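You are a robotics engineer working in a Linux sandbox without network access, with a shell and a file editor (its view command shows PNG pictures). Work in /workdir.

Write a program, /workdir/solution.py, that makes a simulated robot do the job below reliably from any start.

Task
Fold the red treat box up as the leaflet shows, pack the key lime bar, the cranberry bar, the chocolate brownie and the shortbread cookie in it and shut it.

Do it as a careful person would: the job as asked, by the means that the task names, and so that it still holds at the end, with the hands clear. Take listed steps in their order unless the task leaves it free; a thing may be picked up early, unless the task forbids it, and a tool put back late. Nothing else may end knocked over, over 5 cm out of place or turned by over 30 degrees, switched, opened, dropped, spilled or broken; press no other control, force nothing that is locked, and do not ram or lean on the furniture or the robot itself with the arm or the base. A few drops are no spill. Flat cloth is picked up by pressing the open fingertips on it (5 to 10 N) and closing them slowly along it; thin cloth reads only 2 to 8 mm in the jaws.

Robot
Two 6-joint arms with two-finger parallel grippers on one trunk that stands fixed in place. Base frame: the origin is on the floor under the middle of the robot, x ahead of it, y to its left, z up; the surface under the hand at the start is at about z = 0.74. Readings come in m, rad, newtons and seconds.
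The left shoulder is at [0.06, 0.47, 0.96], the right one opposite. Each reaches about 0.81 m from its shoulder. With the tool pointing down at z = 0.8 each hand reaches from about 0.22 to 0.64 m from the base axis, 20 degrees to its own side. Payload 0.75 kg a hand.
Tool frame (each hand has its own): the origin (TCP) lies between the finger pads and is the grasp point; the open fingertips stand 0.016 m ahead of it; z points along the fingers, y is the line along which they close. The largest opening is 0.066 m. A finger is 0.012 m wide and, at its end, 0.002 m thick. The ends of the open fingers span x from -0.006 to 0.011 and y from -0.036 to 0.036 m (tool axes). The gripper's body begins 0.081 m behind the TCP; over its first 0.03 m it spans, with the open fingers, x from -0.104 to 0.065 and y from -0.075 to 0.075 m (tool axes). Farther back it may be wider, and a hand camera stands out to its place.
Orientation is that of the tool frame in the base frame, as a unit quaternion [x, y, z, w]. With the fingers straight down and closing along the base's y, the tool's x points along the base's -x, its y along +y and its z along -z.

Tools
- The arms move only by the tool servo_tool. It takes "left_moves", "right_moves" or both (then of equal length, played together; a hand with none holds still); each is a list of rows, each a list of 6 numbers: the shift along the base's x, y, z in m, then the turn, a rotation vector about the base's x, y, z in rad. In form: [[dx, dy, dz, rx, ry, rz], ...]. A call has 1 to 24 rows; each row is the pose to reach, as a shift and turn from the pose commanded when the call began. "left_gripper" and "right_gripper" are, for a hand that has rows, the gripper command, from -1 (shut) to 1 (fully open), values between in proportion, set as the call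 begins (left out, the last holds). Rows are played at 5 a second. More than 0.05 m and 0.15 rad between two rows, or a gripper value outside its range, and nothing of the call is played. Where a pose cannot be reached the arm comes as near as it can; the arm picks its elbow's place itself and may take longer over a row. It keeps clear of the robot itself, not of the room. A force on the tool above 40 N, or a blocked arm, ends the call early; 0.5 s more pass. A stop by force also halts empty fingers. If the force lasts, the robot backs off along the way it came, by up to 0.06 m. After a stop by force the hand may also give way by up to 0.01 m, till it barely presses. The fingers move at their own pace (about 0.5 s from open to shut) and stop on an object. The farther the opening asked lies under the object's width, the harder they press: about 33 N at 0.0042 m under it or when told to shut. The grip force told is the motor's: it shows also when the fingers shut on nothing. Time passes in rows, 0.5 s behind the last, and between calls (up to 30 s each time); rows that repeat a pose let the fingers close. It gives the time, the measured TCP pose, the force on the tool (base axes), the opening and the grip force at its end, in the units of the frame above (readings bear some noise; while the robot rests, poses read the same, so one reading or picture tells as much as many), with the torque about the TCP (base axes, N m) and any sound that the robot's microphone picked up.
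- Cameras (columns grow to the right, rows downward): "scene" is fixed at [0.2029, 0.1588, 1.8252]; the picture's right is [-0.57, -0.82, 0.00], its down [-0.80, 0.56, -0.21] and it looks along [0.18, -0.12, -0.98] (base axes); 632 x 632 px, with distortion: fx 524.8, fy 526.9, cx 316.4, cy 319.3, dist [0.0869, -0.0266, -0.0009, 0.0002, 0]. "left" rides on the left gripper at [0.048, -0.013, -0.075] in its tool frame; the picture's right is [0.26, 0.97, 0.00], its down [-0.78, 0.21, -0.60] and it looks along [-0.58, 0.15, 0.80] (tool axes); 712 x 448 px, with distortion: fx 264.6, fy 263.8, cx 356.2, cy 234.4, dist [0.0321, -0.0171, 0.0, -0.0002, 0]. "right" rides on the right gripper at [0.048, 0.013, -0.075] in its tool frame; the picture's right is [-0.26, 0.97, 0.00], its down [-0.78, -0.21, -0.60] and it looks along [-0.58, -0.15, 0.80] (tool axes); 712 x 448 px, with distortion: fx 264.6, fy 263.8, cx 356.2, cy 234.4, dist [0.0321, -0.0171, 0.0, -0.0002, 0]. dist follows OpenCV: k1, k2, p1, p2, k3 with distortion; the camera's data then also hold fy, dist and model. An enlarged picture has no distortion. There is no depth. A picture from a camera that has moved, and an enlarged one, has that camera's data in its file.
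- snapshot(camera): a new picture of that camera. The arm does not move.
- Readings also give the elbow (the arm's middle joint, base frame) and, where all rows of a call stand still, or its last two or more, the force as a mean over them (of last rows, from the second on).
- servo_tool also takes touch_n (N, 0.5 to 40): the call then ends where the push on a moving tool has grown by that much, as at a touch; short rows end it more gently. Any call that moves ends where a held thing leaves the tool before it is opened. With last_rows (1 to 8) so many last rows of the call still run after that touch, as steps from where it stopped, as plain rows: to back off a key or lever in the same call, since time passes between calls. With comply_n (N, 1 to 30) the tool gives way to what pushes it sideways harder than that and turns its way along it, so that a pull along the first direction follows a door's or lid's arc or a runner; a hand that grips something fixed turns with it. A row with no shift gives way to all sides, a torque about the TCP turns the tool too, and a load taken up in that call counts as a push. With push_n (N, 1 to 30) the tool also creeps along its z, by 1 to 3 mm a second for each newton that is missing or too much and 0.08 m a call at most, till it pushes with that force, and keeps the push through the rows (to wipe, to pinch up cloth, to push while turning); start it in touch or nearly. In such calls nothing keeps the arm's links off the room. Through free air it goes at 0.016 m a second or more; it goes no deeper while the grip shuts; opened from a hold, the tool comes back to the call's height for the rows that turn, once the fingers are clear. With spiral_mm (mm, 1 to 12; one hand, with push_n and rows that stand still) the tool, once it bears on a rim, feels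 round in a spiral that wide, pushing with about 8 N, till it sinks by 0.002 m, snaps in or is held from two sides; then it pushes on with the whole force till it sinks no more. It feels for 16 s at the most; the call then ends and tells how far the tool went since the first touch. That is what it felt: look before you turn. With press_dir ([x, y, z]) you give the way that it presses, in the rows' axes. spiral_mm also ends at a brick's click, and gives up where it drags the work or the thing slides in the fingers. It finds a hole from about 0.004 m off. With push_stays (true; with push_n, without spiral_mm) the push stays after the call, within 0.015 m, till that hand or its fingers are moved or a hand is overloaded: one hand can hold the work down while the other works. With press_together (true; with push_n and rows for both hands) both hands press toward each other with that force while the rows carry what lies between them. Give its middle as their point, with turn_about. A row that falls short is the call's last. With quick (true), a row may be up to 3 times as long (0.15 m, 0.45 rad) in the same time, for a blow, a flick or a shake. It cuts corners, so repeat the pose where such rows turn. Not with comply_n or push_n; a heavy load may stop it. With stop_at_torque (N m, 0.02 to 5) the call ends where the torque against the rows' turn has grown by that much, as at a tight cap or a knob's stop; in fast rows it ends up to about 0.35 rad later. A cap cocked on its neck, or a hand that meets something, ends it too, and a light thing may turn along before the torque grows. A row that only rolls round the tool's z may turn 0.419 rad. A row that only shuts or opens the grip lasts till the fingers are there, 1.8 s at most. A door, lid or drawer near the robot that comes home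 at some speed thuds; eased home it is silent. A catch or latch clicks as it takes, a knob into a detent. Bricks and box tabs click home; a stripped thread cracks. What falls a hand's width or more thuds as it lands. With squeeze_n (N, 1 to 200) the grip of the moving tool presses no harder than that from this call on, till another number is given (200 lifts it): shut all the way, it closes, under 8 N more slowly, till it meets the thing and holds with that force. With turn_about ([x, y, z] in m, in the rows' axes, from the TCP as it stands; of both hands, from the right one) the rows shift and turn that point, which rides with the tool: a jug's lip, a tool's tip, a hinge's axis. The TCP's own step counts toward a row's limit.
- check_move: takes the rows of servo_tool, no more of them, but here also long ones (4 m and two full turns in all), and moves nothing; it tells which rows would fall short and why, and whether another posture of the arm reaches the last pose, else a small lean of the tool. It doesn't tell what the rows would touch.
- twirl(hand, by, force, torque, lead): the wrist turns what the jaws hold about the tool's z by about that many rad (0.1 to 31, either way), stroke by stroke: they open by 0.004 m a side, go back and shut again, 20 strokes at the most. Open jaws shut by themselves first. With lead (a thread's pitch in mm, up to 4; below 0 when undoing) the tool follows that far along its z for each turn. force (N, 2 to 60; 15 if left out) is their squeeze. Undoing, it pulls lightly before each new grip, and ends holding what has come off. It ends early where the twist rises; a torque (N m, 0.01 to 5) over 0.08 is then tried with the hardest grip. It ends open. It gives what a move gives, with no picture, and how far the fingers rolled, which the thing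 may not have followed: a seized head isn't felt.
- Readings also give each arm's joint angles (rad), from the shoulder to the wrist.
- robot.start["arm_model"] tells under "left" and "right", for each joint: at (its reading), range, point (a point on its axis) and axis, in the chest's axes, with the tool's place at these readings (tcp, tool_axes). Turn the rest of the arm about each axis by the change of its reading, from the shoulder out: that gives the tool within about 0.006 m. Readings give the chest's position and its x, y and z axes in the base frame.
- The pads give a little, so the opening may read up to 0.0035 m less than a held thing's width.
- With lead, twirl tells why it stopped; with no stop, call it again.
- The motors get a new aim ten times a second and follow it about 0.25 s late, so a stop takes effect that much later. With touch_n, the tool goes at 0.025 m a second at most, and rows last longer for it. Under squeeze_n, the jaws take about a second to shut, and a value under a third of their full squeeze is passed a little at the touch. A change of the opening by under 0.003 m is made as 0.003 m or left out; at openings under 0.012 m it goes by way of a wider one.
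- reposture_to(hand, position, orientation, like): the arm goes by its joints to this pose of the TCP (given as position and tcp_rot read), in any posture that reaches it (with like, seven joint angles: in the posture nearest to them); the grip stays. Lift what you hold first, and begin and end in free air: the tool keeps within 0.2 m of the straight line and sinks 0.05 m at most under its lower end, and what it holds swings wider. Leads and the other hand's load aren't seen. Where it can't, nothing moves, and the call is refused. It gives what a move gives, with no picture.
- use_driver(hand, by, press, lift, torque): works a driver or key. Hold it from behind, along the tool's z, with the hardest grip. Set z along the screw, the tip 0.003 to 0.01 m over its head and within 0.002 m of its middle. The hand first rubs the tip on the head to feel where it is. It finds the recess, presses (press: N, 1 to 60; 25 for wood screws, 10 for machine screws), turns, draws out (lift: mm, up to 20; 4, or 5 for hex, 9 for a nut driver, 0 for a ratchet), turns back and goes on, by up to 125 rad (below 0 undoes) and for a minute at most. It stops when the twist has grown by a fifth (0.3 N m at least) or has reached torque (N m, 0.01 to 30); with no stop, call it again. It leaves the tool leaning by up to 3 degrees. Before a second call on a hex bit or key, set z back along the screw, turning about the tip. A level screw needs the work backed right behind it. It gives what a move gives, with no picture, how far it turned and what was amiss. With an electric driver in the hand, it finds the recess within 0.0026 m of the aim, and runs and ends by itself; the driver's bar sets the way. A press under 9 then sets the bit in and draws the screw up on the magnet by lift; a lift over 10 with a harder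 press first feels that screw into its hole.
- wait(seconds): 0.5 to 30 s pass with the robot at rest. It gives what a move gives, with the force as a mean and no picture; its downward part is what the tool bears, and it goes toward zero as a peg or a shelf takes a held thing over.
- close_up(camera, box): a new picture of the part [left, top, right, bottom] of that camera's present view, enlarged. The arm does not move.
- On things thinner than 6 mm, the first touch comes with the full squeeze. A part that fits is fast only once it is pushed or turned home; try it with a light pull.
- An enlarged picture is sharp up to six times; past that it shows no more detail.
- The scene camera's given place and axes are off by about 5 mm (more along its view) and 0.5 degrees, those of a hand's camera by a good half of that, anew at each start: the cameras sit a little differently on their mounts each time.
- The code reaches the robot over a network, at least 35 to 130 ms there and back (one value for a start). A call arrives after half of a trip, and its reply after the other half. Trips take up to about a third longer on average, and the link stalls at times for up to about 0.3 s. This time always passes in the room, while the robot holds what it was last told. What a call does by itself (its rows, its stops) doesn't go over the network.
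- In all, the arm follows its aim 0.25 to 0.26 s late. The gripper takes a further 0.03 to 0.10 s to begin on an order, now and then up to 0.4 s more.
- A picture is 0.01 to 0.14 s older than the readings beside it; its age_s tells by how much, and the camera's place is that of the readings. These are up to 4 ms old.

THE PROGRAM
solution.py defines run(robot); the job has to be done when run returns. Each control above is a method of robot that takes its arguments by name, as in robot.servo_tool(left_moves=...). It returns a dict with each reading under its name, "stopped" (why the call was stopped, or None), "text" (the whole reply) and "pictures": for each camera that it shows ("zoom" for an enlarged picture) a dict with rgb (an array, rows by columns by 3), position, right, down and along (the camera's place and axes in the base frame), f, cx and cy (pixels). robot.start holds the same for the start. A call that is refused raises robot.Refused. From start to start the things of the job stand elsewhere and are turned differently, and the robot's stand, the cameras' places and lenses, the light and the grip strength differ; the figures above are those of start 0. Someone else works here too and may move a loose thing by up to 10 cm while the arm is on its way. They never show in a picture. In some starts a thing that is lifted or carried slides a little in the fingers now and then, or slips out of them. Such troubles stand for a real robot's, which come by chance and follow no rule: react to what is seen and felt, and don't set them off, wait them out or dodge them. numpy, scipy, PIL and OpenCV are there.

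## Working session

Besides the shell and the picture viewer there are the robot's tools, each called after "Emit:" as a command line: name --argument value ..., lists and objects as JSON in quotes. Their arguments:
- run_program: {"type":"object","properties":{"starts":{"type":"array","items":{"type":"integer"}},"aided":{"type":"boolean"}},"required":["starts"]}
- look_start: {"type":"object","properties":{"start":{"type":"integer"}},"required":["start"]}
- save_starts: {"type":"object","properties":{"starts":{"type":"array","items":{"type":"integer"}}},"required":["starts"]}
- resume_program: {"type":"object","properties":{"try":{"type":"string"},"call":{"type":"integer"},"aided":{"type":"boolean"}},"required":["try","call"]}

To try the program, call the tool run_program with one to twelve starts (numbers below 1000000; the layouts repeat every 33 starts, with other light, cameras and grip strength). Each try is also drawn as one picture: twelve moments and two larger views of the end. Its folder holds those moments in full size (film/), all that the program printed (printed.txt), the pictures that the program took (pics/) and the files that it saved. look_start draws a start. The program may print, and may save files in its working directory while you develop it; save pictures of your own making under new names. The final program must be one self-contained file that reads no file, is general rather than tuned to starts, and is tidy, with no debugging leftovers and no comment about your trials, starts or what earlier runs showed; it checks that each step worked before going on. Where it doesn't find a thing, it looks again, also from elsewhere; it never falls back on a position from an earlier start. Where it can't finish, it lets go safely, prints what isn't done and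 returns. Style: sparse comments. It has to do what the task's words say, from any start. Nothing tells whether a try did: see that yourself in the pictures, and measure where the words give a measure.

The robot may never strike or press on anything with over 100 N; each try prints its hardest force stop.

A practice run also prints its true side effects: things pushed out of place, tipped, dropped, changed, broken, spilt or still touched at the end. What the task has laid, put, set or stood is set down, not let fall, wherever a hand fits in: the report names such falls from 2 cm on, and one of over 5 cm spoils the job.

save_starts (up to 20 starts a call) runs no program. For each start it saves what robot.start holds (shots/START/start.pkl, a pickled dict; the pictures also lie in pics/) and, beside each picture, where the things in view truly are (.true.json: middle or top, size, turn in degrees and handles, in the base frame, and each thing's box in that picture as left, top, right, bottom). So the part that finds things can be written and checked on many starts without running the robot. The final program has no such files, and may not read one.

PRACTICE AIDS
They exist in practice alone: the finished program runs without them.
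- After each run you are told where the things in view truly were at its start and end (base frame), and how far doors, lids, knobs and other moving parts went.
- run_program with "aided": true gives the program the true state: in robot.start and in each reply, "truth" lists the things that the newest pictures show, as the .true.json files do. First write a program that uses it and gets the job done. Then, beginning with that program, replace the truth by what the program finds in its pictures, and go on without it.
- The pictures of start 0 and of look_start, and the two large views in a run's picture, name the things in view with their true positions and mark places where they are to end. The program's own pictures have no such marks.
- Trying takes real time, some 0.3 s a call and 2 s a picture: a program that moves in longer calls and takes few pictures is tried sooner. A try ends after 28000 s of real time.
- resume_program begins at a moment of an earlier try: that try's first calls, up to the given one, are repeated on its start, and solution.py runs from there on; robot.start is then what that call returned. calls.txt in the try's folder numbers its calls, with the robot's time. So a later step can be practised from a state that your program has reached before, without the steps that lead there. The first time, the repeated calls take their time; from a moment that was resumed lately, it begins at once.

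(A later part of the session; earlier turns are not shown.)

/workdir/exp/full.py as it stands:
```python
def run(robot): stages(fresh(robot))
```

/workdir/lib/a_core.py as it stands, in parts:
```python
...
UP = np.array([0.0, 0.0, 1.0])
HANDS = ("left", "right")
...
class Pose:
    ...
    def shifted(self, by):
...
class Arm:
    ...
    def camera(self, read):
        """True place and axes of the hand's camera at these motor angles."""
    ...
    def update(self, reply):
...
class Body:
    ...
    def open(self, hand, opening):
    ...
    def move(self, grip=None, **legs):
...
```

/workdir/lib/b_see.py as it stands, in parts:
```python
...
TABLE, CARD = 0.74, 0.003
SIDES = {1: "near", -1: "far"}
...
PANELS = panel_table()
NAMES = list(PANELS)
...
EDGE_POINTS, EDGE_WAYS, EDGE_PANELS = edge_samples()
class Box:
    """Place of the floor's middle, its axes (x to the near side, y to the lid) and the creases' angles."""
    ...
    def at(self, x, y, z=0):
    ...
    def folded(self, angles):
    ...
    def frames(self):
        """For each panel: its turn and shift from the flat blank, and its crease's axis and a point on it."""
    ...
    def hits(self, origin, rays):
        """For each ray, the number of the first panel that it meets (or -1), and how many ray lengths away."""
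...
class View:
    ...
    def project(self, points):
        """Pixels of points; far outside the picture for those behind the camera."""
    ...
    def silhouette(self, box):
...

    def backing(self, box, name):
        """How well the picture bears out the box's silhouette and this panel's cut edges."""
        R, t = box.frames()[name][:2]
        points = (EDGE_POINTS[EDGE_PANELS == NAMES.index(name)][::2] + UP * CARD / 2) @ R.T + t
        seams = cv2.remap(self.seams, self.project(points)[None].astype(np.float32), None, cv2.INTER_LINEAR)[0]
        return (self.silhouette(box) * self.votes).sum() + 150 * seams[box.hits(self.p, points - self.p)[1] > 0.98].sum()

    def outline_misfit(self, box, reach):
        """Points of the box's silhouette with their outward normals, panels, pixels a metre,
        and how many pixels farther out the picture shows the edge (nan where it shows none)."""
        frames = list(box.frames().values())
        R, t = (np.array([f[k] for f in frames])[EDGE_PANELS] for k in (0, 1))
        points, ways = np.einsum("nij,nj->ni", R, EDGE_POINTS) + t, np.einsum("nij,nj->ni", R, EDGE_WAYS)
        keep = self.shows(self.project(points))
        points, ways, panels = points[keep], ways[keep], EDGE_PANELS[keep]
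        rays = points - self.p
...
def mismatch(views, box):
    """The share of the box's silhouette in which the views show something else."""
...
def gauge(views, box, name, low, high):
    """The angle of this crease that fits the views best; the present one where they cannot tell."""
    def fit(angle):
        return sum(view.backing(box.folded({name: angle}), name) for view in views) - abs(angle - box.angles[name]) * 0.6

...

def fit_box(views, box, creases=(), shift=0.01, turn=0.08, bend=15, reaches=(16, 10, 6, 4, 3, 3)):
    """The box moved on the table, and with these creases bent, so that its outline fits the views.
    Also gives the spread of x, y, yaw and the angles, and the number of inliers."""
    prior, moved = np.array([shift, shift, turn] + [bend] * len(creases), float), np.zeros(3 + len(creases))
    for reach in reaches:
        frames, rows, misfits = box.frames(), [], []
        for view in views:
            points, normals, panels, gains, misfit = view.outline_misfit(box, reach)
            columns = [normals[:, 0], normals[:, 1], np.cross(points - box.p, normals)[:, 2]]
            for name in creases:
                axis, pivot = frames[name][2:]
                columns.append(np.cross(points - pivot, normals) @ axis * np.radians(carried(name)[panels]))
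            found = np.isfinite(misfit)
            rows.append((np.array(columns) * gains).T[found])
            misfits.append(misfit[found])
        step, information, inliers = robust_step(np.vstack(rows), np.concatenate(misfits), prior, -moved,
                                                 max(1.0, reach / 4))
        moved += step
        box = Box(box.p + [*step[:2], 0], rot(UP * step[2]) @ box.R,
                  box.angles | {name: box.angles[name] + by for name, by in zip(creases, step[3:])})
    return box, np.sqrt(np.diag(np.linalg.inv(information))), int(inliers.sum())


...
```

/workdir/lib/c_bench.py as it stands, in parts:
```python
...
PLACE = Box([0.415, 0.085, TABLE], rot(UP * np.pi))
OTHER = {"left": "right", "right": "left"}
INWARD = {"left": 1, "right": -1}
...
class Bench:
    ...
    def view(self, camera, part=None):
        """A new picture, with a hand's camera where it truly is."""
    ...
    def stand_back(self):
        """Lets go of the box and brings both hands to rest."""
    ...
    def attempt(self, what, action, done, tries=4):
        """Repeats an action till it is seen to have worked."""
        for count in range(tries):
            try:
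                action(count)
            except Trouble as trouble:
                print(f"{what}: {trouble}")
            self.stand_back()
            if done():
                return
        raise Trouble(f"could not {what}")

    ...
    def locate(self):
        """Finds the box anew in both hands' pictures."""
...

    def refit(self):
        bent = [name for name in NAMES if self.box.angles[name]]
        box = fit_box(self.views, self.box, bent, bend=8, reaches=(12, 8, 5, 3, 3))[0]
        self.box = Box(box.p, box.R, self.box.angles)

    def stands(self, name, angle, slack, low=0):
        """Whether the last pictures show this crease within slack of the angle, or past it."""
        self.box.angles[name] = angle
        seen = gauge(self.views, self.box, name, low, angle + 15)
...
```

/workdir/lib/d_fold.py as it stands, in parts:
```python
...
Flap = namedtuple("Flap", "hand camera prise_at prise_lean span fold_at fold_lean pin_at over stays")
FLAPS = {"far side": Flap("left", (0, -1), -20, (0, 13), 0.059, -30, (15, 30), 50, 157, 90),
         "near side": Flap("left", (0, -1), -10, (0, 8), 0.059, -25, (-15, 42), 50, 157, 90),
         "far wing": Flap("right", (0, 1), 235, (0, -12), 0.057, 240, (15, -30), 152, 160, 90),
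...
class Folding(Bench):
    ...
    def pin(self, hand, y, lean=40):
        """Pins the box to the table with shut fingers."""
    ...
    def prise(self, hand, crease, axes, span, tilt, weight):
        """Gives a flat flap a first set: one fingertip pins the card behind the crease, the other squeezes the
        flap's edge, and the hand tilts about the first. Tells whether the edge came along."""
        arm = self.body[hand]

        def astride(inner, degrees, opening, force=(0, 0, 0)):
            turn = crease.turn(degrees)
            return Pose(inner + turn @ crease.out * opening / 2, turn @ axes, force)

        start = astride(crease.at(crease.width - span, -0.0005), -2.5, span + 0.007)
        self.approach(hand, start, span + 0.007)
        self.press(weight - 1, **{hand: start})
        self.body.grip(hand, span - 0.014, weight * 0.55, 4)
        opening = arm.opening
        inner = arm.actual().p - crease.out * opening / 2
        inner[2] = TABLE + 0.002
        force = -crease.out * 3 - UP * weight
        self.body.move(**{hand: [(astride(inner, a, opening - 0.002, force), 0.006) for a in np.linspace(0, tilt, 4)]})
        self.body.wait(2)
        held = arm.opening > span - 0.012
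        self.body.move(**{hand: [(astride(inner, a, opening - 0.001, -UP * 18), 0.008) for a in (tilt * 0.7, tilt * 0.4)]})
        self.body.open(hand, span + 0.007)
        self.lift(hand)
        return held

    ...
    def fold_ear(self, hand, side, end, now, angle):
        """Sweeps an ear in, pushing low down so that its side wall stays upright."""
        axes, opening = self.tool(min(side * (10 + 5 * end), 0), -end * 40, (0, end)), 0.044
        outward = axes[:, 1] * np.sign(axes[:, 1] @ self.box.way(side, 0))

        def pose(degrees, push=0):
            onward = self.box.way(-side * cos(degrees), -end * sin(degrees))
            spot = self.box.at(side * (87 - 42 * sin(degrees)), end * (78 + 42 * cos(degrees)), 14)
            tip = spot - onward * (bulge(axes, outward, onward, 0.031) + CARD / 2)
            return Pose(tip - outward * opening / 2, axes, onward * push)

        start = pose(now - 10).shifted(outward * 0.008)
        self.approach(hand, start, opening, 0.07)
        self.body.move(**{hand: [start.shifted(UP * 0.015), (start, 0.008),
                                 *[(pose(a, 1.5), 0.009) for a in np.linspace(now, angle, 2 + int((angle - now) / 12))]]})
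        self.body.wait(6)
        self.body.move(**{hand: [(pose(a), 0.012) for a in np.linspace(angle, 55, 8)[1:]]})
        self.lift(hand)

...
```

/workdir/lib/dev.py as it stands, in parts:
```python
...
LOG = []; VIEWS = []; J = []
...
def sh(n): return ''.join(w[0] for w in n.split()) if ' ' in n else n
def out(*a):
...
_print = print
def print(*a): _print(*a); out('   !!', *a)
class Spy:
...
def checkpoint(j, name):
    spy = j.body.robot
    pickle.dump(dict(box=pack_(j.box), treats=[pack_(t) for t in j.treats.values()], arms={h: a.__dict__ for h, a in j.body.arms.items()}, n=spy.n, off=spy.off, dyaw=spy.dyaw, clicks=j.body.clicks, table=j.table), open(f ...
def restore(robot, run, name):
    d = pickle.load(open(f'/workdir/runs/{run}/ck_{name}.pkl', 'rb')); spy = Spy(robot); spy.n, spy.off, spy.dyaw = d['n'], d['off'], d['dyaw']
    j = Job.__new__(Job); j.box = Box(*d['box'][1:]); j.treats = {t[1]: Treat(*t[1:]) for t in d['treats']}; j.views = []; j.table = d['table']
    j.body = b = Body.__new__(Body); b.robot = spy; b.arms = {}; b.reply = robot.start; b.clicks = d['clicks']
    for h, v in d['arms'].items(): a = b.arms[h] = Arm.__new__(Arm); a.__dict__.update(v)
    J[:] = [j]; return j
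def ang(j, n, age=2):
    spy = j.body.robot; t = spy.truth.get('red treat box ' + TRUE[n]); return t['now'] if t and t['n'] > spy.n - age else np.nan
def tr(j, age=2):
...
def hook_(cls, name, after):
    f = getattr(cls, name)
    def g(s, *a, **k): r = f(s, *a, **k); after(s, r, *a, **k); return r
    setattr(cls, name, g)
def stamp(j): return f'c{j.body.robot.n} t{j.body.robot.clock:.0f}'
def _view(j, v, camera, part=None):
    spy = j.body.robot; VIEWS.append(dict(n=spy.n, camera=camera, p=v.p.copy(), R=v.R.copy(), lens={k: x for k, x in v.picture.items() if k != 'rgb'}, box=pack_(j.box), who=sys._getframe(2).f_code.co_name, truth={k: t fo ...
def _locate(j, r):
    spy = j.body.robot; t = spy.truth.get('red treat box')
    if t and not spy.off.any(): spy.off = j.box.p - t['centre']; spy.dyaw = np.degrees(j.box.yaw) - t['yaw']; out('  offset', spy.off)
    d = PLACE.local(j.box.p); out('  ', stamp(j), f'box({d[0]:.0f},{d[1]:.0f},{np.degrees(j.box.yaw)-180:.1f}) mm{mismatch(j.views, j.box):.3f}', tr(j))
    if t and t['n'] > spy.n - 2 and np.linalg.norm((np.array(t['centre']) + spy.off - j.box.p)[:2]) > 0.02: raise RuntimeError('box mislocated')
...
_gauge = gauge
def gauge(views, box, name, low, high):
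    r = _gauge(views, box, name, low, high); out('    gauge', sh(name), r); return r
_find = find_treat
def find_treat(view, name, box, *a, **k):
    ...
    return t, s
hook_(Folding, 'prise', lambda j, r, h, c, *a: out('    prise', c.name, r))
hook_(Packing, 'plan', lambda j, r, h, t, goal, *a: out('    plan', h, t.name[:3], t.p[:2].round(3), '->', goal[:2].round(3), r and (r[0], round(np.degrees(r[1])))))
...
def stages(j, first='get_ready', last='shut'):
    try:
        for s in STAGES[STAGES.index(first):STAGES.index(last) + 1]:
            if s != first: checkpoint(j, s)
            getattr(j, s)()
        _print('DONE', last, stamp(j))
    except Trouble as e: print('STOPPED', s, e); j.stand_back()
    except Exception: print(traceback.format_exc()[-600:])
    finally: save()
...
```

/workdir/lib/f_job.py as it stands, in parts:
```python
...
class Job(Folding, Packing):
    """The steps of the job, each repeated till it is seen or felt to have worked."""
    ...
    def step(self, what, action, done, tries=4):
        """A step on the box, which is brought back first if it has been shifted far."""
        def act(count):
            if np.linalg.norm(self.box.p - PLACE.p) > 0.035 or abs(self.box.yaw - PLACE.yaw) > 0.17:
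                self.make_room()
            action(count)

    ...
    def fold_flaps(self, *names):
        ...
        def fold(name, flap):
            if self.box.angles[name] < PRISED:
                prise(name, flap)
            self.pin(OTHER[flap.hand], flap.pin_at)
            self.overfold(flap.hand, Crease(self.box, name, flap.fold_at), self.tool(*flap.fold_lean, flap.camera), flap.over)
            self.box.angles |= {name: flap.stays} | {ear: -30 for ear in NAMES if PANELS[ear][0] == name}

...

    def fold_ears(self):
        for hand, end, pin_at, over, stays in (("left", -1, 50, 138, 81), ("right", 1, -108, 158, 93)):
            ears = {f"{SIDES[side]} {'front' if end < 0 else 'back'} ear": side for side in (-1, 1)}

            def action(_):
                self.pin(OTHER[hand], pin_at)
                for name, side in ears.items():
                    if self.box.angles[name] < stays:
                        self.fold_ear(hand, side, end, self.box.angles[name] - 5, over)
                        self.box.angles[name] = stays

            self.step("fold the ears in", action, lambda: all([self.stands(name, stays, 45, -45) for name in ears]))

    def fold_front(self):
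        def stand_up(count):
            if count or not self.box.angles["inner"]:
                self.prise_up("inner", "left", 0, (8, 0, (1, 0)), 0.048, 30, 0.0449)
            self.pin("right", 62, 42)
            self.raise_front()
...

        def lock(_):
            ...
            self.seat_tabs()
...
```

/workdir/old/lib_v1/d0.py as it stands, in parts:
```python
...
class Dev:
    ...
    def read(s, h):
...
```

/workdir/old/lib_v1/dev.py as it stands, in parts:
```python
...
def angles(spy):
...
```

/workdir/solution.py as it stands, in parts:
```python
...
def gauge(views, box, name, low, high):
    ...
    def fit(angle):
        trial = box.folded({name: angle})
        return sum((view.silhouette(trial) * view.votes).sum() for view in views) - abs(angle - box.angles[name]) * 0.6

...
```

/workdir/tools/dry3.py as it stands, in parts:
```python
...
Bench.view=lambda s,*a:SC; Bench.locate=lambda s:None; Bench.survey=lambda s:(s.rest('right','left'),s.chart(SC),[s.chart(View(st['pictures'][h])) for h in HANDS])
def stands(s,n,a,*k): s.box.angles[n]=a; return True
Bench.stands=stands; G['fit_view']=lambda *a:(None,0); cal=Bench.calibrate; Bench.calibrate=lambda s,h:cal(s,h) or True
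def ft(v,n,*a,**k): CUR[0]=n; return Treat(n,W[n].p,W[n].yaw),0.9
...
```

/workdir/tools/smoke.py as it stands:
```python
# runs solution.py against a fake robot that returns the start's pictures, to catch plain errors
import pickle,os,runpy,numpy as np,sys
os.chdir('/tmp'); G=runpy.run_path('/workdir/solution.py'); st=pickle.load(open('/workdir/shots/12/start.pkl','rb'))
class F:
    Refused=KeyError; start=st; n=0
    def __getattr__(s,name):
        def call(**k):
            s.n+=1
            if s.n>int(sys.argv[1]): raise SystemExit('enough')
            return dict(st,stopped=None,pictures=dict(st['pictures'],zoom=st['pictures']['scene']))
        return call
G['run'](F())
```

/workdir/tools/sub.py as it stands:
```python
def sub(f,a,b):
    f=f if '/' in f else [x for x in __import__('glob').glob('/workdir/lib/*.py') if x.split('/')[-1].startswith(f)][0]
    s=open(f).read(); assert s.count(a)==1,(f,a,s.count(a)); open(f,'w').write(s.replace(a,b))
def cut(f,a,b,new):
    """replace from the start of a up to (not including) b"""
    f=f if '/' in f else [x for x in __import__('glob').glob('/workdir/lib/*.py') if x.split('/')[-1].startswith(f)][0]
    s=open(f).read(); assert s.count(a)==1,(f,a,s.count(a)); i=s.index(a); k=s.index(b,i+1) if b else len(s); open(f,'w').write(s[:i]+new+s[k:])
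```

```bash
cd /workdir && python3 - <<'EOF'
exec(open('tools/sub.py').read())
cut('b_see','    def backing(self, box, name):','    def outline_misfit','''    def seam(self, box, name):
        """How clearly the picture shows this panel's cut edges, away from its crease."""
        (R, t, _, _), (_, way, crease, _) = box.frames()[name], PANELS[name]
        points = EDGE_POINTS[EDGE_PANELS == NAMES.index(name)][::2]
        points = (points[points @ way > crease + 0.012] + UP * CARD / 2) @ R.T + t
        seams = cv2.remap(self.seams, self.project(points)[None].astype(np.float32), None, cv2.INTER_LINEAR)[0]
        return seams[box.hits(self.p, points - self.p)[1] > 0.98].sum()

''')
sub('b_see','''        return sum(view.backing(box.folded({name: angle}), name) for view in views) - abs(angle - box.angles[name]) * 0.6''','''        trial = box.folded({name: angle})
        return sum((view.silhouette(trial) * view.votes).sum() for view in views) - abs(angle - box.angles[name]) * 0.6''')
sub('b_see','''def fit_box(views''','''def gauge_seam(views, box, name, low, high):
    """The angle of this crease at which the views best show its panel's cut edges, and how clearly they do."""
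    return max(((angle, sum(view.seam(box.folded({name: angle}), name) for view in views)) for angle in range(low, high, 2)),
               key=lambda pair: pair[1])


def fit_box(views''')
cut('c_','    def refit(self):','    def stands','''    def refit(self):
        """Fits the box's place to the last pictures, and the angles of those creases that they show well."""
        bent = [name for name in NAMES if self.box.angles[name]]
        box, spread, _ = fit_box(self.views, self.box, bent, bend=8, reaches=(12, 8, 5, 3, 3))
        shown = {name: box.angles[name] for name, doubt in zip(bent, spread[3:]) if doubt < 1 and "side" in name}
        self.box = Box(box.p, box.R, self.box.angles | shown)

''')
sub('d_','''Flap("left", (0, -1), -20, (0, 13), 0.059, -30, (15, 30), 50, 157, 90)''','''Flap("left", (0, -1), -42, (0, 15), 0.059, -30, (15, 30), 50, 147, 90)''')
sub('d_','''(-15, 42), 50, 157, 90)''','''(-15, 42), 50, 147, 90)''')
sub('d_','''        opening = arm.opening
        inner =''','''        # The outer fingertip slides only once the table has let go of it.
        for degrees in (-1.8, -1.2, -0.6, 0):
            if arm.opening > span - 0.0015:
                pose = astride(pinned, degrees, span + 0.007, -UP * (weight - 1))
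                self.body.move(**{hand: [pose] * 3})
        opening = arm.opening
        inner =''')
sub('d_','''        start = astride(crease.at(crease.width - span, -0.0005), -2.5, span + 0.007)''','''        pinned = crease.at(crease.width - span, -0.0005)
        start = astride(pinned, -2.5, span + 0.007)''')
sub('d_','''        start = pose(now - 10).shifted(outward * 0.008)''','''        start = pose(now - 12).shifted(outward * 0.008)''')
sub('f_','''{ear: -30 for ear in NAMES''','''{ear: -20 for ear in NAMES''')
cut('f_','    def fold_ears(self):','    def fold_front','''    def ear_angle(self, name):
        """An ear that is folded in shows only by its cut edges."""
        angle, clarity = gauge_seam(self.views, self.box, name, 56, 130)
        self.box.angles[name] = angle if clarity > 0.8 else gauge(self.views, self.box.folded({name: 0}), name, -60, 30) or 1
        return self.box.angles[name]

    def fold_ears(self):
        for hand, end, pin_at, over, least in (("left", -1, 50, 138, 66), ("right", 1, -108, 158, 85)):
            ears = {f"{SIDES[side]} {'front' if end < 0 else 'back'} ear": side for side in (-1, 1)}

            def action(count):
                self.pin(OTHER[hand], pin_at)
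                for name, side in ears.items():
                    if self.box.angles[name] < least:
                        self.fold_ear(hand, side, end, self.box.angles[name] - 5, over + count * 2)
                        self.box.angles[name] = over * 0.6

            for name in ears:
                self.ear_angle(name)
            self.step("fold the ears in", action, lambda: min([self.ear_angle(name) for name in ears]) >= least)

''')
sub('f_','''            if np.linalg.norm(self.box.p - PLACE.p) > 0.035 or abs(self.box.yaw - PLACE.yaw) > 0.17:''','''            if count or np.linalg.norm(self.box.p - PLACE.p) > 0.025 or abs(self.box.yaw - PLACE.yaw) > 0.12:''')
sub('dev','''_find = find_treat''','''_seam = gauge_seam
def gauge_seam(views, box, name, low, high):
    r = _seam(views, box, name, low, high); out('    seam', sh(name), r[0], f'{r[1]:.2f}'); return r
_find = find_treat''')
sub('dev',"""f'box({d[0]:.0f},{d[1]:.0f},{np.degrees(j.box.yaw)-180:.1f}) mm{mismatch(j.views, j.box):.3f}', tr(j))""","""f'box({d[0]:.0f},{d[1]:.0f},{np.degrees(j.box.yaw)-180:.1f}) mm{mismatch(j.views, j.box):.3f} [{j.box.angles["near side"]:.0f},{j.box.angles["far side"]:.0f}]', tr(j))""")
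sub('dev',"print(traceback.format_exc()[-600:])","out(traceback.format_exc()); _print(traceback.format_exc()[-100:])")
sub('dev',"""j = Job.__new__(Job); j.box""","""j = Job.__new__(Job); j.__dict__.update(d.get('extra', {})); j.box""")
sub('dev',"clicks=j.body.clicks, table=j.table)","clicks=j.body.clicks, table=j.table, extra={k: v for k, v in j.__dict__.items() if k not in ('body', 'box', 'treats', 'views', 'table')})")
sub('dev',"    J[:] = [j]; return j\ndef ang","    J[:] = [j]; j.views = [j.view(h) for h in HANDS]; return j\ndef ang")
sub('dev',"hook_(Folding, 'prise', lambda j, r, h, c, *a: out('    prise', c.name, r))","hook_(Folding, 'prise', lambda j, r, h, c, *a: out('    prise', c.name, r, [round(l[2][h + '_gripper_width'] * 1000, 1) for l in LOG[-9:-2]]))")
sub('/workdir/tools/dry3.py',"Bench.stands=stands;","Job.ear_angle=lambda s,n:s.box.angles[n]\nif os.environ.get('SHIFT'):\n    for h,a in j.body.arms.items(): a.shift=np.array(eval(os.environ['SHIFT']))*[1,INWARD[h],1]/1000\nBench.stands=stands;")
EOF
./mk exp/full.py && python3 tools/smoke.py 30 2>&1 | tail -3; for s in '(-35,15,0)' '(25,-15,0)' '(20,20,0)' '(-25,-20,0)'; do (SHIFT=$s python3 tools/dry3.py 12 > /tmp/d_$s.txt 2>&1 &) ; done; sleep 100; tail -n 20 /tmp/d_*.txt | grep -v move\ | cut -c1-200; nproc
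```

```text
enough
==> /tmp/d_(-25,-20,0).txt <==
12 get_ready 139s lim=7[calibrate<<lambda>]
fold the far side up: the left hand cannot reach [0.525 0.115 0.751]
12 fold_sides 88s 
12 fold_ears 100s 
12 fold_front 89s box=9[prise<action]
12 fold_lid 170s 
12 fold_back 54s 
12 pack 91s box=5[move_treat<move_treat] lim=8[move_treat<move_treat]
12 shut 47s box=0[tuck_flap<action]

==> /tmp/d_(-35,15,0).txt <==
prise up the far side: the left hand cannot reach [0.523 0.127 0.741]
TROUBLE could not prise up the far side
12 fold_sides 33s lim=7[approach<prise]
12 fold_ears 98s 
12 fold_front 89s box=15[roll_front<lock] hands=5[lift<seat_tabs]
12 fold_lid 170s lim=4[hook<overfold] hands=17[overfold<fold]
12 fold_back 54s 
TROUBLE could not pack the shortbread cookie
12 pack 190s lim=8[move_treat<move_treat]
12 shut 47s box=-6[tuck_flap<action] hands=26[tuck_flap<action]

==> /tmp/d_(20,20,0).txt <==
12 get_ready 134s q4=15[lift<drag_box]
12 fold_sides 110s box=15[lift<stand_back] platform=-14[hook<overfold] hands=17[overfold<fold] -dq=-19[lift<overfold]
12 fold_ears 107s box=14[fold_ear<action] platform=1[fold_ear<action] hands=25[fold_ear<action]
12 fold_front 89s box=14[roll_front<lock] hands=3[lift<seat_tabs]
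12 fold_lid 170s box=2[press<pin] platform=-2[hook<overfold] hands=11[overfold<fold]
12 fold_back 54s 
12 pack 91s box=14[move_treat<move_treat]
12 shut 47s box=-11[tuck_flap<action] hands=18[tuck_flap<action]

==> /tmp/d_(25,-15,0).txt <==
12 get_ready 139s q4=11[lift<drag_box]
12 fold_sides 110s platform=-19[hook<overfold] -dq=-18[lift<overfold]
12 fold_ears 107s platform=-4[fold_ear<action]
12 fold_front 89s 
12 fold_lid 170s platform=-7[hook<overfold]
12 fold_back 54s 
12 pack 91s box=1[move_treat<move_treat]
12 shut 47s box=1[tuck_flap<action]
2
```

```bash
cd /workdir && python3 - <<'EOF'
exec(open('tools/sub.py').read())
sub('d_','-30, (15, 30), 50, 147','-30, (15, 35), 50, 147')
sub('f_','''        self.stand_back()
        self.locate()
''','''        # From here on, places are reckoned from the arms rather than from the scene camera.
        common = (self.body["left"].shift + self.body["right"].shift) * [0.5, 0.5, 0]
        for arm in self.body.arms.values():
            arm.shift = arm.shift - common
        self.box.p -= common
        self.stand_back()
        self.locate()
''')
EOF
./mk exp/full.py && python3 tools/smoke.py 30 2>&1 | tail -3; python3 tools/dry3.py 12 get_ready fold_sides | tail -2
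```

```text
enough
12 get_ready 139s q4=15[lift<drag_box]
12 fold_sides 110s platform=6[hook<overfold]
```

Emit:
run_program --starts '[0,6,12,13]' --aided true

```text
start 0: the program ran to its end; ended at 868 s after 502 calls; force stops 0; side effects: none; picture: runs/052_start0/film.png
truly, at the start (base frame, m): red treat box middle [0.443, 0.096, 0.741], turned 146.0 degrees; key lime bar middle [0.417, 0.365, 0.749], turned 121.0 degrees; red treat box inside top [0.442, 0.094, 0.743], turned 146.0 degrees; cranberry bar middle [0.524, 0.394, 0.749], turned 125.0 degrees; chocolate brownie middle [0.645, 0.373, 0.749], turned 21.0 degrees; shortbread cookie middle [0.35, -0.414, 0.749], turned 43.0 degrees; flashlight battery middle [0.546, 0.58, 0.889], turned -90.0 degrees; red treat box lid middle [0.326, -0.074, 0.741], turned to -0.0 degrees (shut 90.0, open 0.0); red treat box back wall middle [0.383, 0.009, 0.741], turned to -0.0 degrees (shut 90.0, open 0.0); red treat box right lid wing middle [0.242, -0.02, 0.741], turned to 0.0 degrees (shut 90.0, open 0.0); red treat box left lid wing middle [0.407, -0.134, 0.741], turned to 0.0 degrees (shut 90.0, open 0.0); red treat box right back ear middle [0.292, 0.071, 0.741], turned to 0.0 degrees (shut 90.0, open 0.0); red treat box left back ear middle [0.475, -0.053, 0.741], turned to 0.0 degrees (shut 90.0, open 0.0); red treat box lid flap middle [0.272, -0.153, 0.741], turned to 0.0 degrees (shut 90.0, open 0.0); flashlight battery middle [0.545, 0.661, 0.889], turned -90.0 degrees; red treat box right side middle [0.352, 0.158, 0.741], turned to 0.0 degrees (shut 90.0, open 0.0)
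truly, at the end (base frame, m): red treat box middle [0.423, 0.092, 0.741], turned 179.0 degrees; key lime bar middle [0.417, 0.365, 0.749], turned 121.0 degrees; red treat box inside top [0.423, 0.09, 0.743], turned 179.0 degrees; cranberry bar middle [0.524, 0.394, 0.749], turned 125.0 degrees; chocolate brownie middle [0.645, 0.373, 0.749], turned 21.0 degrees; shortbread cookie middle [0.35, -0.414, 0.749], turned 43.0 degrees; flashlight battery middle [0.546, 0.58, 0.889], turned -90.0 degrees; red treat box inner wall middle [0.425, 0.219, 0.782], turned to 9.5 degrees (shut 90.0, open 0.0); red treat box lid flap middle [0.418, -0.21, 0.742], turned to 0.3 degrees (shut 90.0, open 0.0); red treat box wall top middle [0.425, 0.221, 0.755], turned to 74.2 degrees (shut 90.0, open 0.0); red treat box right front ear middle [0.326, 0.2, 0.763], turned to -10.7 degrees (shut 90.0, open 0.0); red treat box front wall middle [0.424, 0.197, 0.746], turned to 11.7 degrees (shut 90.0, open 0.0); red treat box left front ear middle [0.523, 0.197, 0.764], turned to -14.6 degrees (shut 90.0, open 0.0); red treat box lid middle [0.42, -0.114, 0.742], turned to -0.0 degrees (shut 90.0, open 0.0); red treat box right lid wing middle [0.319, -0.116, 0.742], turned to 0.2 degrees (shut 90.0, open 0.0); red treat box left lid wing middle [0.52, -0.119, 0.742], turned to 0.3 degrees (shut 90.0, open 0.0)
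truly, parts that move: red treat box lid turns from 90 (shut) to 0 (open) degrees: -0 at the start, -0.3 to 0.2 on the way, -0 at the end; red treat box back wall turns from 90 (shut) to 0 (open) degrees: -0 at the start, -0.8 to 0.4 on the way, 0 at the end; red treat box right lid wing turns from 90 (shut) to 0 (open) degrees: 0 at the start, 0 to 0.4 on the way, 0.2 at the end; red treat box left lid wing turns from 90 (shut) to 0 (open) degrees: 0 at the start, 0 to 0.4 on the way, 0.3 at the end; red treat box right back ear turns from 90 (shut) to 0 (open) degrees: 0 at the start, -23.8 to 154.6 on the way, 91.6 at the end; red treat box left back ear turns from 90 (shut) to 0 (open) degrees: 0 at the start, -31.9 to 158.6 on the way, 94.3 at the end; red treat box lid flap turns from 90 (shut) to 0 (open) degrees: 0 at the start, 0 to 0.5 on the way, 0.3 at the end; red treat box right side turns from 90 (shut) to 0 (open) degrees: 0 at the start, 0 to 144.7 on the way, 75.1 at the end
STOPPED fold_front could not lock the front wall's tabs

start 6: the program ran to its end; ended at 290 s after 182 calls; force stops 0; side effects: none; picture: runs/052_start6/film.png
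truly, at the start (base frame, m): red treat box middle [0.409, 0.115, 0.741], turned 166.0 degrees; key lime bar middle [0.358, 0.38, 0.749], turned -28.0 degrees; red treat box inside top [0.408, 0.114, 0.743], turned 166.0 degrees; cranberry bar middle [0.621, 0.351, 0.749], turned -22.0 degrees; chocolate brownie middle [0.525, 0.341, 0.749], turned -155.0 degrees; shortbread cookie middle [0.569, -0.24, 0.749], turned -74.0 degrees; red treat box lid middle [0.358, -0.085, 0.741], turned to 0.0 degrees (shut 90.0, open 0.0); red treat box back wall middle [0.383, 0.013, 0.741], turned to -0.0 degrees (shut 90.0, open 0.0); red treat box right lid wing middle [0.26, -0.063, 0.741], turned to 0.0 degrees (shut 90.0, open 0.0); red treat box right back ear middle [0.276, 0.04, 0.741], turned to 0.0 degrees (shut 90.0, open 0.0); red treat box left lid wing middle [0.455, -0.112, 0.741], turned to 0.0 degrees (shut 90.0, open 0.0); red treat box lid flap middle [0.335, -0.178, 0.741], turned to 0.0 degrees (shut 90.0, open 0.0); red treat box left back ear middle [0.49, -0.014, 0.741], turned to 0.0 degrees (shut 90.0, open 0.0); red treat box inner wall middle [0.448, 0.271, 0.741], turned to 0.0 degrees (shut 90.0, open 0.0); red treat box right side middle [0.302, 0.142, 0.741], turned to 0.0 degrees (shut 90.0, open 0.0); red treat box wall top middle [0.441, 0.244, 0.741], turned to -0.0 degrees (shut 90.0, open 0.0)
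truly, at the end (base frame, m): red treat box middle [0.411, 0.086, 0.741], turned -178.0 degrees; key lime bar middle [0.358, 0.38, 0.749], turned -28.0 degrees; red treat box inside top [0.411, 0.084, 0.743], turned -178.0 degrees; cranberry bar middle [0.621, 0.351, 0.749], turned -22.0 degrees; chocolate brownie middle [0.525, 0.341, 0.749], turned -155.0 degrees; shortbread cookie middle [0.567, -0.284, 0.749], turned -84.0 degrees; red treat box right side middle [0.301, 0.082, 0.747], turned to 12.6 degrees (shut 90.0, open 0.0); red treat box right front ear middle [0.297, 0.189, 0.747], turned to 0.1 degrees (shut 90.0, open 0.0); red treat box right back ear middle [0.305, -0.024, 0.747], turned to 0.4 degrees (shut 90.0, open 0.0); red treat box front wall middle [0.407, 0.191, 0.742], turned to 0.1 degrees (shut 90.0, open 0.0); red treat box back wall middle [0.415, -0.02, 0.742], turned to 0.0 degrees (shut 90.0, open 0.0); red treat box wall top middle [0.406, 0.219, 0.742], turned to 0.2 degrees (shut 90.0, open 0.0); red treat box inner wall middle [0.405, 0.246, 0.742], turned to -0.0 degrees (shut 90.0, open 0.0); red treat box right lid wing middle [0.318, -0.127, 0.742], turned to 0.1 degrees (shut 90.0, open 0.0); red treat box left side middle [0.521, 0.089, 0.747], turned to 13.9 degrees (shut 90.0, open 0.0); red treat box lid middle [0.418, -0.121, 0.742], turned to -0.0 degrees (shut 90.0, open 0.0)
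truly, parts that move: red treat box lid turns from 90 (shut) to 0 (open) degrees: 0 at the start, 0 to 0.1 on the way, -0 at the end; red treat box back wall turns from 90 (shut) to 0 (open) degrees: -0 at the start, -0.1 to 0.1 on the way, 0 at the end; red treat box right lid wing turns from 90 (shut) to 0 (open) degrees: 0 at the start, 0 to 0.1 on the way, 0.1 at the end; red treat box right back ear turns from 90 (shut) to 0 (open) degrees: 0 at the start, 0 to 0.4 on the way, 0.4 at the end; red treat box left lid wing turns from 90 (shut) to 0 (open) degrees: 0 at the start, 0 to 0.3 on the way, 0.2 at the end; red treat box lid flap turns from 90 (shut) to 0 (open) degrees: 0 at the start, 0 to 0.4 on the way, 0.3 at the end; red treat box left back ear turns from 90 (shut) to 0 (open) degrees: 0 at the start, 0 to 0.4 on the way, 0.4 at the end; red treat box inner wall turns from 90 (shut) to 0 (open) degrees: 0 at the start, 0 to 0 on the way, -0 at the end
                                          ~~~~^^^^^^^^^^^^^^^^^^^^^^
KeyError: 'left_gripper_width'

start 12: the program ran to its end; ended at 211 s after 141 calls; force stops 0; side effects: none; picture: runs/052_start12/film.png
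truly, at the start (base frame, m): red treat box middle [0.464, 0.074, 0.741], turned 172.0 degrees; key lime bar middle [0.406, 0.33, 0.749], turned 156.0 degrees; red treat box inside top [0.464, 0.072, 0.743], turned 172.0 degrees; cranberry bar middle [0.508, 0.322, 0.749], turned -105.0 degrees; chocolate brownie middle [0.603, 0.339, 0.749], turned 108.0 degrees; shortbread cookie middle [0.582, -0.338, 0.749], turned 141.0 degrees; red treat box right front ear middle [0.37, 0.196, 0.741], turned to -0.0 degrees (shut 90.0, open 0.0); red treat box inner wall middle [0.487, 0.233, 0.741], turned to 0.0 degrees (shut 90.0, open 0.0); red treat box wall top middle [0.483, 0.206, 0.741], turned to -0.0 degrees (shut 90.0, open 0.0); red treat box front wall middle [0.479, 0.179, 0.741], turned to -0.0 degrees (shut 90.0, open 0.0); red treat box right side middle [0.355, 0.09, 0.741], turned to 0.0 degrees (shut 90.0, open 0.0); red treat box right back ear middle [0.34, -0.014, 0.741], turned to 0.0 degrees (shut 90.0, open 0.0); red treat box left front ear middle [0.589, 0.165, 0.741], turned to -0.0 degrees (shut 90.0, open 0.0); red treat box right lid wing middle [0.335, -0.119, 0.741], turned to 0.0 degrees (shut 90.0, open 0.0); flashlight battery middle [0.546, 0.58, 0.889], turned -90.0 degrees; red treat box back wall middle [0.449, -0.031, 0.741], turned to -0.0 degrees (shut 90.0, open 0.0)
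truly, at the end (base frame, m): red treat box middle [0.41, 0.084, 0.741], turned -179.0 degrees; key lime bar middle [0.409, 0.369, 0.749], turned 164.0 degrees; red treat box inside top [0.41, 0.082, 0.743], turned -179.0 degrees; cranberry bar middle [0.507, 0.348, 0.749], turned 164.0 degrees; chocolate brownie middle [0.603, 0.339, 0.749], turned 108.0 degrees; shortbread cookie middle [0.582, -0.338, 0.749], turned 141.0 degrees; red treat box right side middle [0.299, 0.082, 0.747], turned to 12.5 degrees (shut 90.0, open 0.0); red treat box right front ear middle [0.298, 0.19, 0.747], turned to 0.2 degrees (shut 90.0, open 0.0); red treat box right back ear middle [0.301, -0.023, 0.747], turned to 0.4 degrees (shut 90.0, open 0.0); red treat box front wall middle [0.408, 0.19, 0.742], turned to 0.2 degrees (shut 90.0, open 0.0); red treat box back wall middle [0.411, -0.022, 0.742], turned to 0.1 degrees (shut 90.0, open 0.0); red treat box wall top middle [0.407, 0.217, 0.742], turned to 0.1 degrees (shut 90.0, open 0.0); red treat box inner wall middle [0.407, 0.244, 0.742], turned to 0.0 degrees (shut 90.0, open 0.0); red treat box right lid wing middle [0.312, -0.127, 0.742], turned to 0.2 degrees (shut 90.0, open 0.0); red treat box left side middle [0.519, 0.086, 0.748], turned to 16.7 degrees (shut 90.0, open 0.0); red treat box left front ear middle [0.517, 0.193, 0.748], turned to 0.1 degrees (shut 90.0, open 0.0)
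truly, parts that move: red treat box right front ear turns from 90 (shut) to 0 (open) degrees: -0 at the start, -0 to 0.2 on the way, 0.2 at the end; red treat box inner wall turns from 90 (shut) to 0 (open) degrees: 0 at the start, 0 to 0 on the way, 0 at the end; red treat box wall top turns from 90 (shut) to 0 (open) degrees: -0 at the start, -0 to 0.1 on the way, 0.1 at the end; red treat box front wall turns from 90 (shut) to 0 (open) degrees: -0 at the start, -0 to 0.7 on the way, 0.2 at the end; red treat box right side turns from 90 (shut) to 0 (open) degrees: 0 at the start, 0 to 30.1 on the way, 12.5 at the end; red treat box right back ear turns from 90 (shut) to 0 (open) degrees: 0 at the start, 0 to 0.4 on the way, 0.4 at the end; red treat box left front ear turns from 90 (shut) to 0 (open) degrees: -0 at the start, -0 to 0.1 on the way, 0.1 at the end; red treat box right lid wing turns from 90 (shut) to 0 (open) degrees: 0 at the start, 0 to 0.2 on the way, 0.2 at the end
                                          ~~~~^^^^^^^^^^^^^^^^^^^^^^
KeyError: 'left_gripper_width'

start 13: the program ran to its end; ended at 184 s after 125 calls; force stops 0; side effects: none; picture: runs/052_start13/film.png
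truly, at the start (base frame, m): red treat box middle [0.435, 0.116, 0.741], turned 176.0 degrees; key lime bar middle [0.416, 0.394, 0.749], turned 129.0 degrees; red treat box inside top [0.435, 0.114, 0.743], turned 176.0 degrees; cranberry bar middle [0.659, 0.356, 0.749], turned 47.0 degrees; chocolate brownie middle [0.645, 0.135, 0.749], turned -11.0 degrees; shortbread cookie middle [0.401, -0.267, 0.749], turned -61.0 degrees; red treat box inner wall middle [0.446, 0.276, 0.741], turned to 0.0 degrees (shut 90.0, open 0.0); red treat box wall top middle [0.444, 0.249, 0.741], turned to -0.0 degrees (shut 90.0, open 0.0); red treat box right back ear middle [0.318, 0.018, 0.741], turned to 0.0 degrees (shut 90.0, open 0.0); red treat box right lid wing middle [0.321, -0.086, 0.741], turned to 0.0 degrees (shut 90.0, open 0.0); red treat box front wall middle [0.442, 0.222, 0.741], turned to -0.0 degrees (shut 90.0, open 0.0); red treat box right front ear middle [0.332, 0.231, 0.741], turned to -0.0 degrees (shut 90.0, open 0.0); red treat box lid middle [0.422, -0.09, 0.741], turned to 0.0 degrees (shut 90.0, open 0.0); red treat box back wall middle [0.428, 0.011, 0.741], turned to -0.0 degrees (shut 90.0, open 0.0); red treat box left front ear middle [0.553, 0.216, 0.741], turned to -0.0 degrees (shut 90.0, open 0.0); red treat box right side middle [0.325, 0.123, 0.741], turned to -0.0 degrees (shut 90.0, open 0.0)
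truly, at the end (base frame, m): red treat box middle [0.413, 0.089, 0.741], turned -178.0 degrees; key lime bar middle [0.416, 0.394, 0.749], turned 129.0 degrees; red treat box inside top [0.413, 0.087, 0.743], turned -178.0 degrees; cranberry bar middle [0.659, 0.356, 0.749], turned 47.0 degrees; chocolate brownie middle [0.645, 0.135, 0.749], turned -11.0 degrees; shortbread cookie middle [0.397, -0.34, 0.749], turned -70.0 degrees; red treat box right side middle [0.303, 0.085, 0.747], turned to 12.5 degrees (shut 90.0, open 0.0); red treat box right front ear middle [0.299, 0.192, 0.747], turned to 0.2 degrees (shut 90.0, open 0.0); red treat box right back ear middle [0.307, -0.02, 0.747], turned to 0.3 degrees (shut 90.0, open 0.0); red treat box front wall middle [0.409, 0.194, 0.742], turned to 0.2 degrees (shut 90.0, open 0.0); red treat box back wall middle [0.416, -0.017, 0.742], turned to 0.1 degrees (shut 90.0, open 0.0); red treat box wall top middle [0.408, 0.222, 0.742], turned to 0.2 degrees (shut 90.0, open 0.0); red treat box inner wall middle [0.407, 0.249, 0.742], turned to -0.0 degrees (shut 90.0, open 0.0); red treat box right lid wing middle [0.32, -0.124, 0.742], turned to 0.3 degrees (shut 90.0, open 0.0); red treat box left side middle [0.523, 0.093, 0.745], turned to 8.5 degrees (shut 90.0, open 0.0); red treat box lid middle [0.42, -0.117, 0.742], turned to -0.1 degrees (shut 90.0, open 0.0)
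truly, parts that move: red treat box inner wall turns from 90 (shut) to 0 (open) degrees: 0 at the start, 0 to 0 on the way, -0 at the end; red treat box wall top turns from 90 (shut) to 0 (open) degrees: -0 at the start, -0 to 0.2 on the way, 0.2 at the end; red treat box right back ear turns from 90 (shut) to 0 (open) degrees: 0 at the start, 0 to 0.4 on the way, 0.3 at the end; red treat box right lid wing turns from 90 (shut) to 0 (open) degrees: 0 at the start, 0 to 0.3 on the way, 0.3 at the end; red treat box front wall turns from 90 (shut) to 0 (open) degrees: -0 at the start, -0 to 0.3 on the way, 0.2 at the end; red treat box right front ear turns from 90 (shut) to 0 (open) degrees: -0 at the start, -0 to 0.2 on the way, 0.2 at the end; red treat box lid turns from 90 (shut) to 0 (open) degrees: 0 at the start, -0.1 to 0.1 on the way, -0.1 at the end; red treat box back wall turns from 90 (shut) to 0 (open) degrees: -0 at the start, -0 to 0.1 on the way, 0.1 at the end
                                          ~~~~^^^^^^^^^^^^^^^^^^^^^^
KeyError: 'left_gripper_width'
```

```bash
cd /workdir; python3 - <<'EOF'
exec(open('tools/sub.py').read())
sub('dev',"    def g(s, *a, **k): r = f(s, *a, **k); after(s, r, *a, **k); return r\n","""    def g(s, *a, **k):
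        r = f(s, *a, **k)
        try: after(s, r, *a, **k)
        except RuntimeError: raise
        except Exception as e: out('hook error', name, repr(e))
        return r
""")
sub('dev',"for l in LOG[-9:-2]]","for l in LOG[-9:-2] if l[0] in ('servo_tool', 'wait')]")
sub('dev',"r = _gauge(views, box, name, low, high); out","r = _gauge(views, box, name, low, high); out")
sub('dev',"sys._getframe(2).f_code.co_name","sys._getframe(2).f_code.co_name")
EOF
cat > tools/log.sh <<'EOF'
#!/bin/bash
# log.sh RUN [from-regex] : compact dev log
grep -v '^\[ck' /workdir/runs/$1/dev.txt | sed -n "/${2:-.}/,\$p" | grep -v 'see ... 0\.[0]\|^  File\|^    [a-z~]*[ ^~]*$' | cut -c1-${3:-150}
EOF
chmod +x tools/log.sh; tools/log.sh 052_start0 PRISE; for s in 6 12 13; do echo == $s; tools/log.sh 052_start$s PRISE | grep -v '^    [a-z_]*[.(=]\|^    if\|^    def' | head -22; done
```

```text
c104 t135 PRISE UP THE FAR SIDE
    c107 grip w61.0 g9.7
    prise far side False [61.0, 60.8, 60.8, 60.8, 43.8, 43.8, 45.3]
   c119 t162 box(-4,-2,-1.4) mm0.018 [0,0]  err(-1,0,-0.8)
    c122 grip w61.8 g10.4
    prise far side True [61.6, 61.3, 61.1, 61.1, 52.3, 47.4, 45.3]
   c134 t188 box(5,-3,0.1) mm0.019 [0,11]  err(-0,-0,-0.3)
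c134 t188 PRISE UP THE NEAR SIDE
    c137 grip w61.4 g9.4
    prise near side False [65.9, 65.8, 61.4, 55.4, 45.6, 45.6, 44.0]
   c146 t212 box(6,-6,-0.1) mm0.017 [0,12]  err(-0,-1,-0.1)
    c149 grip w59.2 g9.7
    prise near side True [65.9, 65.9, 59.2, 54.4, 52.6, 52.5, 46.9]
   c158 t235 box(4,-5,-0.8) mm0.017 [11,11]  err(-1,1,-0.4)
c158 t235 FOLD THE FAR SIDE UP
   c177 t272 box(4,-9,0.4) mm0.026 [11,90] ffe=-14 err(-1,0,-0.6)
    gauge fs 93
c177 t272 FOLD THE NEAR SIDE UP
   c198 t312 box(2,-10,0.3) mm0.039 [90,91] nfe=-10 ffe=-14 err(-0,-0,-0.5)
    gauge ns 93
    seam ffe 92 1.35
    seam nfe 90 1.45
c198 t312 FOLD THE EARS IN
   c206 t324 box(1,-12,0.3) mm0.031 [90,90] nfe=-10 ffe=-14 err(0,-0,-0.5)
    seam ffe 92 1.37
    seam nfe 90 1.36
    seam fbe 128 0.15
    gauge fbe -15
    seam nbe 78 0.15
    gauge nbe -9
c206 t324 FOLD THE EARS IN
   c228 t376 box(35,-10,-14.1) mm0.022 [89,90] ns=86 nfe=-10 ffe=-15 err(-0,-0,-1.1)
    seam fbe 128 0.35
    gauge fbe 3
    seam nbe 128 0.06
    gauge nbe -6
c228 t376 SLIDE THE BOX INTO PLACE
   c241 t398 box(-2,-6,-4.2) mm0.024 [89,89] nfe=-10 ffe=-15 err(-0,-0,-0.0)
   c254 t416 box(-2,-5,-3.1) mm0.022 [90,89] nfe=-10 ffe=-15 err(-0,-0,-1.1)
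   c275 t465 box(-6,-9,-1.7) mm0.023 [81,82] nfe=-10 ffe=-14 err(-0,-1,-0.5)
    seam fbe 90 2.25
    seam nbe 84 1.50
   c291 t496 box(-6,-8,-1.8) mm0.024 [80,82] nfe=-10 ffe=-14 err(-0,-1,-0.4)
    seam fbe 82 1.73
    seam nbe 106 1.39
   c307 t527 box(-10,-10,-0.7) mm0.023 [81,81] nfe=-10 ffe=-14 err(0,-1,-0.5)
    seam fbe 92 1.60
    seam nbe 102 1.46
c307 t527 STAND THE FRONT WALL UP
c307 t527 PRISE UP THE INNER
    c311 grip w49.3 g10.2
    prise inner True [49.3, 49.3, 49.1, 49.1, 48.2, 48.2, 43.4]
   c324 t560 box(-10,-9,-0.6) mm0.021 [80,82] nfe=-10 ffe=-14 inner=8 err(-0,0,-0.5)
   c341 t594 box(-13,-12,-0.8) mm0.023 [78,81] nfe=-13 ffe=-15 front=25 top=63 inner=10 err(1,1,-0.4)
    gauge front 24
c341 t594 LOCK THE FRONT WALL'S TABS
   c378 t658 box(-13,-13,-0.7) mm0.031 [79,80] nfe=-11 ffe=-15 front=13 top=71 inner=10 err(-0,1,-0.5)
c378 t658 SLIDE THE BOX INTO PLACE
   c391 t676 box(-4,-4,-0.7) mm0.031 [79,81] nfe=-11 ffe=-15 front=14 top=71 inner=10 err(0,0,-0.4)
   c428 t741 box(-6,-5,-0.7) mm0.034 [78,81] nfe=-11 ffe=-15 front=13 top=72 inner=10 err(1,-0,-0.5)
   c465 t804 box(-6,-7,-0.6) mm0.033 [79,81] nfe=-11 ffe=-15 front=12 top=73 inner=10 err(-0,-0,-0.6)
   c502 t868 box(-7,-8,-0.5) mm0.033 [79,81] nfe=-11 ffe=-15 front=12 top=74 inner=10 err(-0,-0,-0.7)
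   !! STOPPED fold_front could not lock the front wall's tabs
== 6
c88 t116 PRISE UP THE FAR SIDE
    c91 grip w63.6 g10.3
    prise far side False [63.6, 63.4, 63.4, 63.2, 44.5, 44.5, 46.2]
   c103 t143 box(2,-3,-2.1) mm0.025 [0,0]  err(-0,-1,0.1)
    c106 grip w62.2 g12.3
    prise far side False [62.1, 61.9, 61.9, 61.7, 46.2, 46.1, 44.9]
   c118 t170 box(4,-2,-0.8) mm0.025 [0,0]  err(0,-1,-0.2)
    c121 grip w62.7 g11.6
    prise far side False [62.7, 59.7, 59.7, 59.7, 43.5, 43.5, 45.6]
   c133 t198 box(9,-1,1.1) mm0.024 [0,0]  err(1,-1,-0.1)
    c136 grip w60.4 g12.3
    prise far side False [60.4, 60.4, 60.2, 60.2, 44.0, 43.9, 46.1]
   c148 t226 box(14,-1,2.8) mm0.022 [0,0] fs=3 err(1,-1,0.2)
c148 t226 SLIDE THE BOX INTO PLACE
   c161 t244 box(2,-2,1.6) mm0.023 [0,0] fs=3 err(0,-1,0.4)
    c164 grip w61.9 g11.7
    prise far side True [64.8, 61.9, 61.9, 55.4, 48.5, 48.5, 49.1]
   c174 t269 box(7,-3,2.6) mm0.023 [0,16] fs=14 err(0,-1,0.4)
c174 t269 PRISE UP THE NEAR SIDE
    c177 grip w55.8 g9.8
Traceback (most recent call last):
== 12
c103 t138 PRISE UP THE FAR SIDE
    c106 grip w61.4 g12.2
    prise far side False [61.4, 61.3, 61.3, 61.3, 43.5, 43.4, 45.8]
   c118 t164 box(-4,-2,-0.0) mm0.024 [0,0]  err(1,-1,0.5)
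    c121 grip w60.6 g11.7
    prise far side True [60.5, 60.5, 60.3, 60.3, 47.7, 47.2, 48.0]
   c133 t191 box(4,-3,1.6) mm0.027 [0,19]  err(0,-1,-0.2)
c133 t191 PRISE UP THE NEAR SIDE
    c136 grip w54.1 g10.0
Traceback (most recent call last):
KeyError: 'left_gripper_width'

== 13
c87 t109 PRISE UP THE FAR SIDE
    c90 grip w62.4 g9.2
    prise far side False [62.1, 62.1, 62.1, 62.1, 43.9, 43.7, 45.2]
   c102 t137 box(-6,-3,0.1) mm0.023 [0,0]  err(0,-1,0.7)
    c105 grip w60.1 g10.6
    prise far side True [60.1, 60.1, 59.8, 59.8, 52.5, 47.6, 45.5]
   c117 t164 box(1,-4,2.0) mm0.025 [0,9] fs=8 err(0,-0,-0.1)
c117 t164 PRISE UP THE NEAR SIDE
    c120 grip w54.3 g9.6
Traceback (most recent call last):
KeyError: 'left_gripper_width'
```

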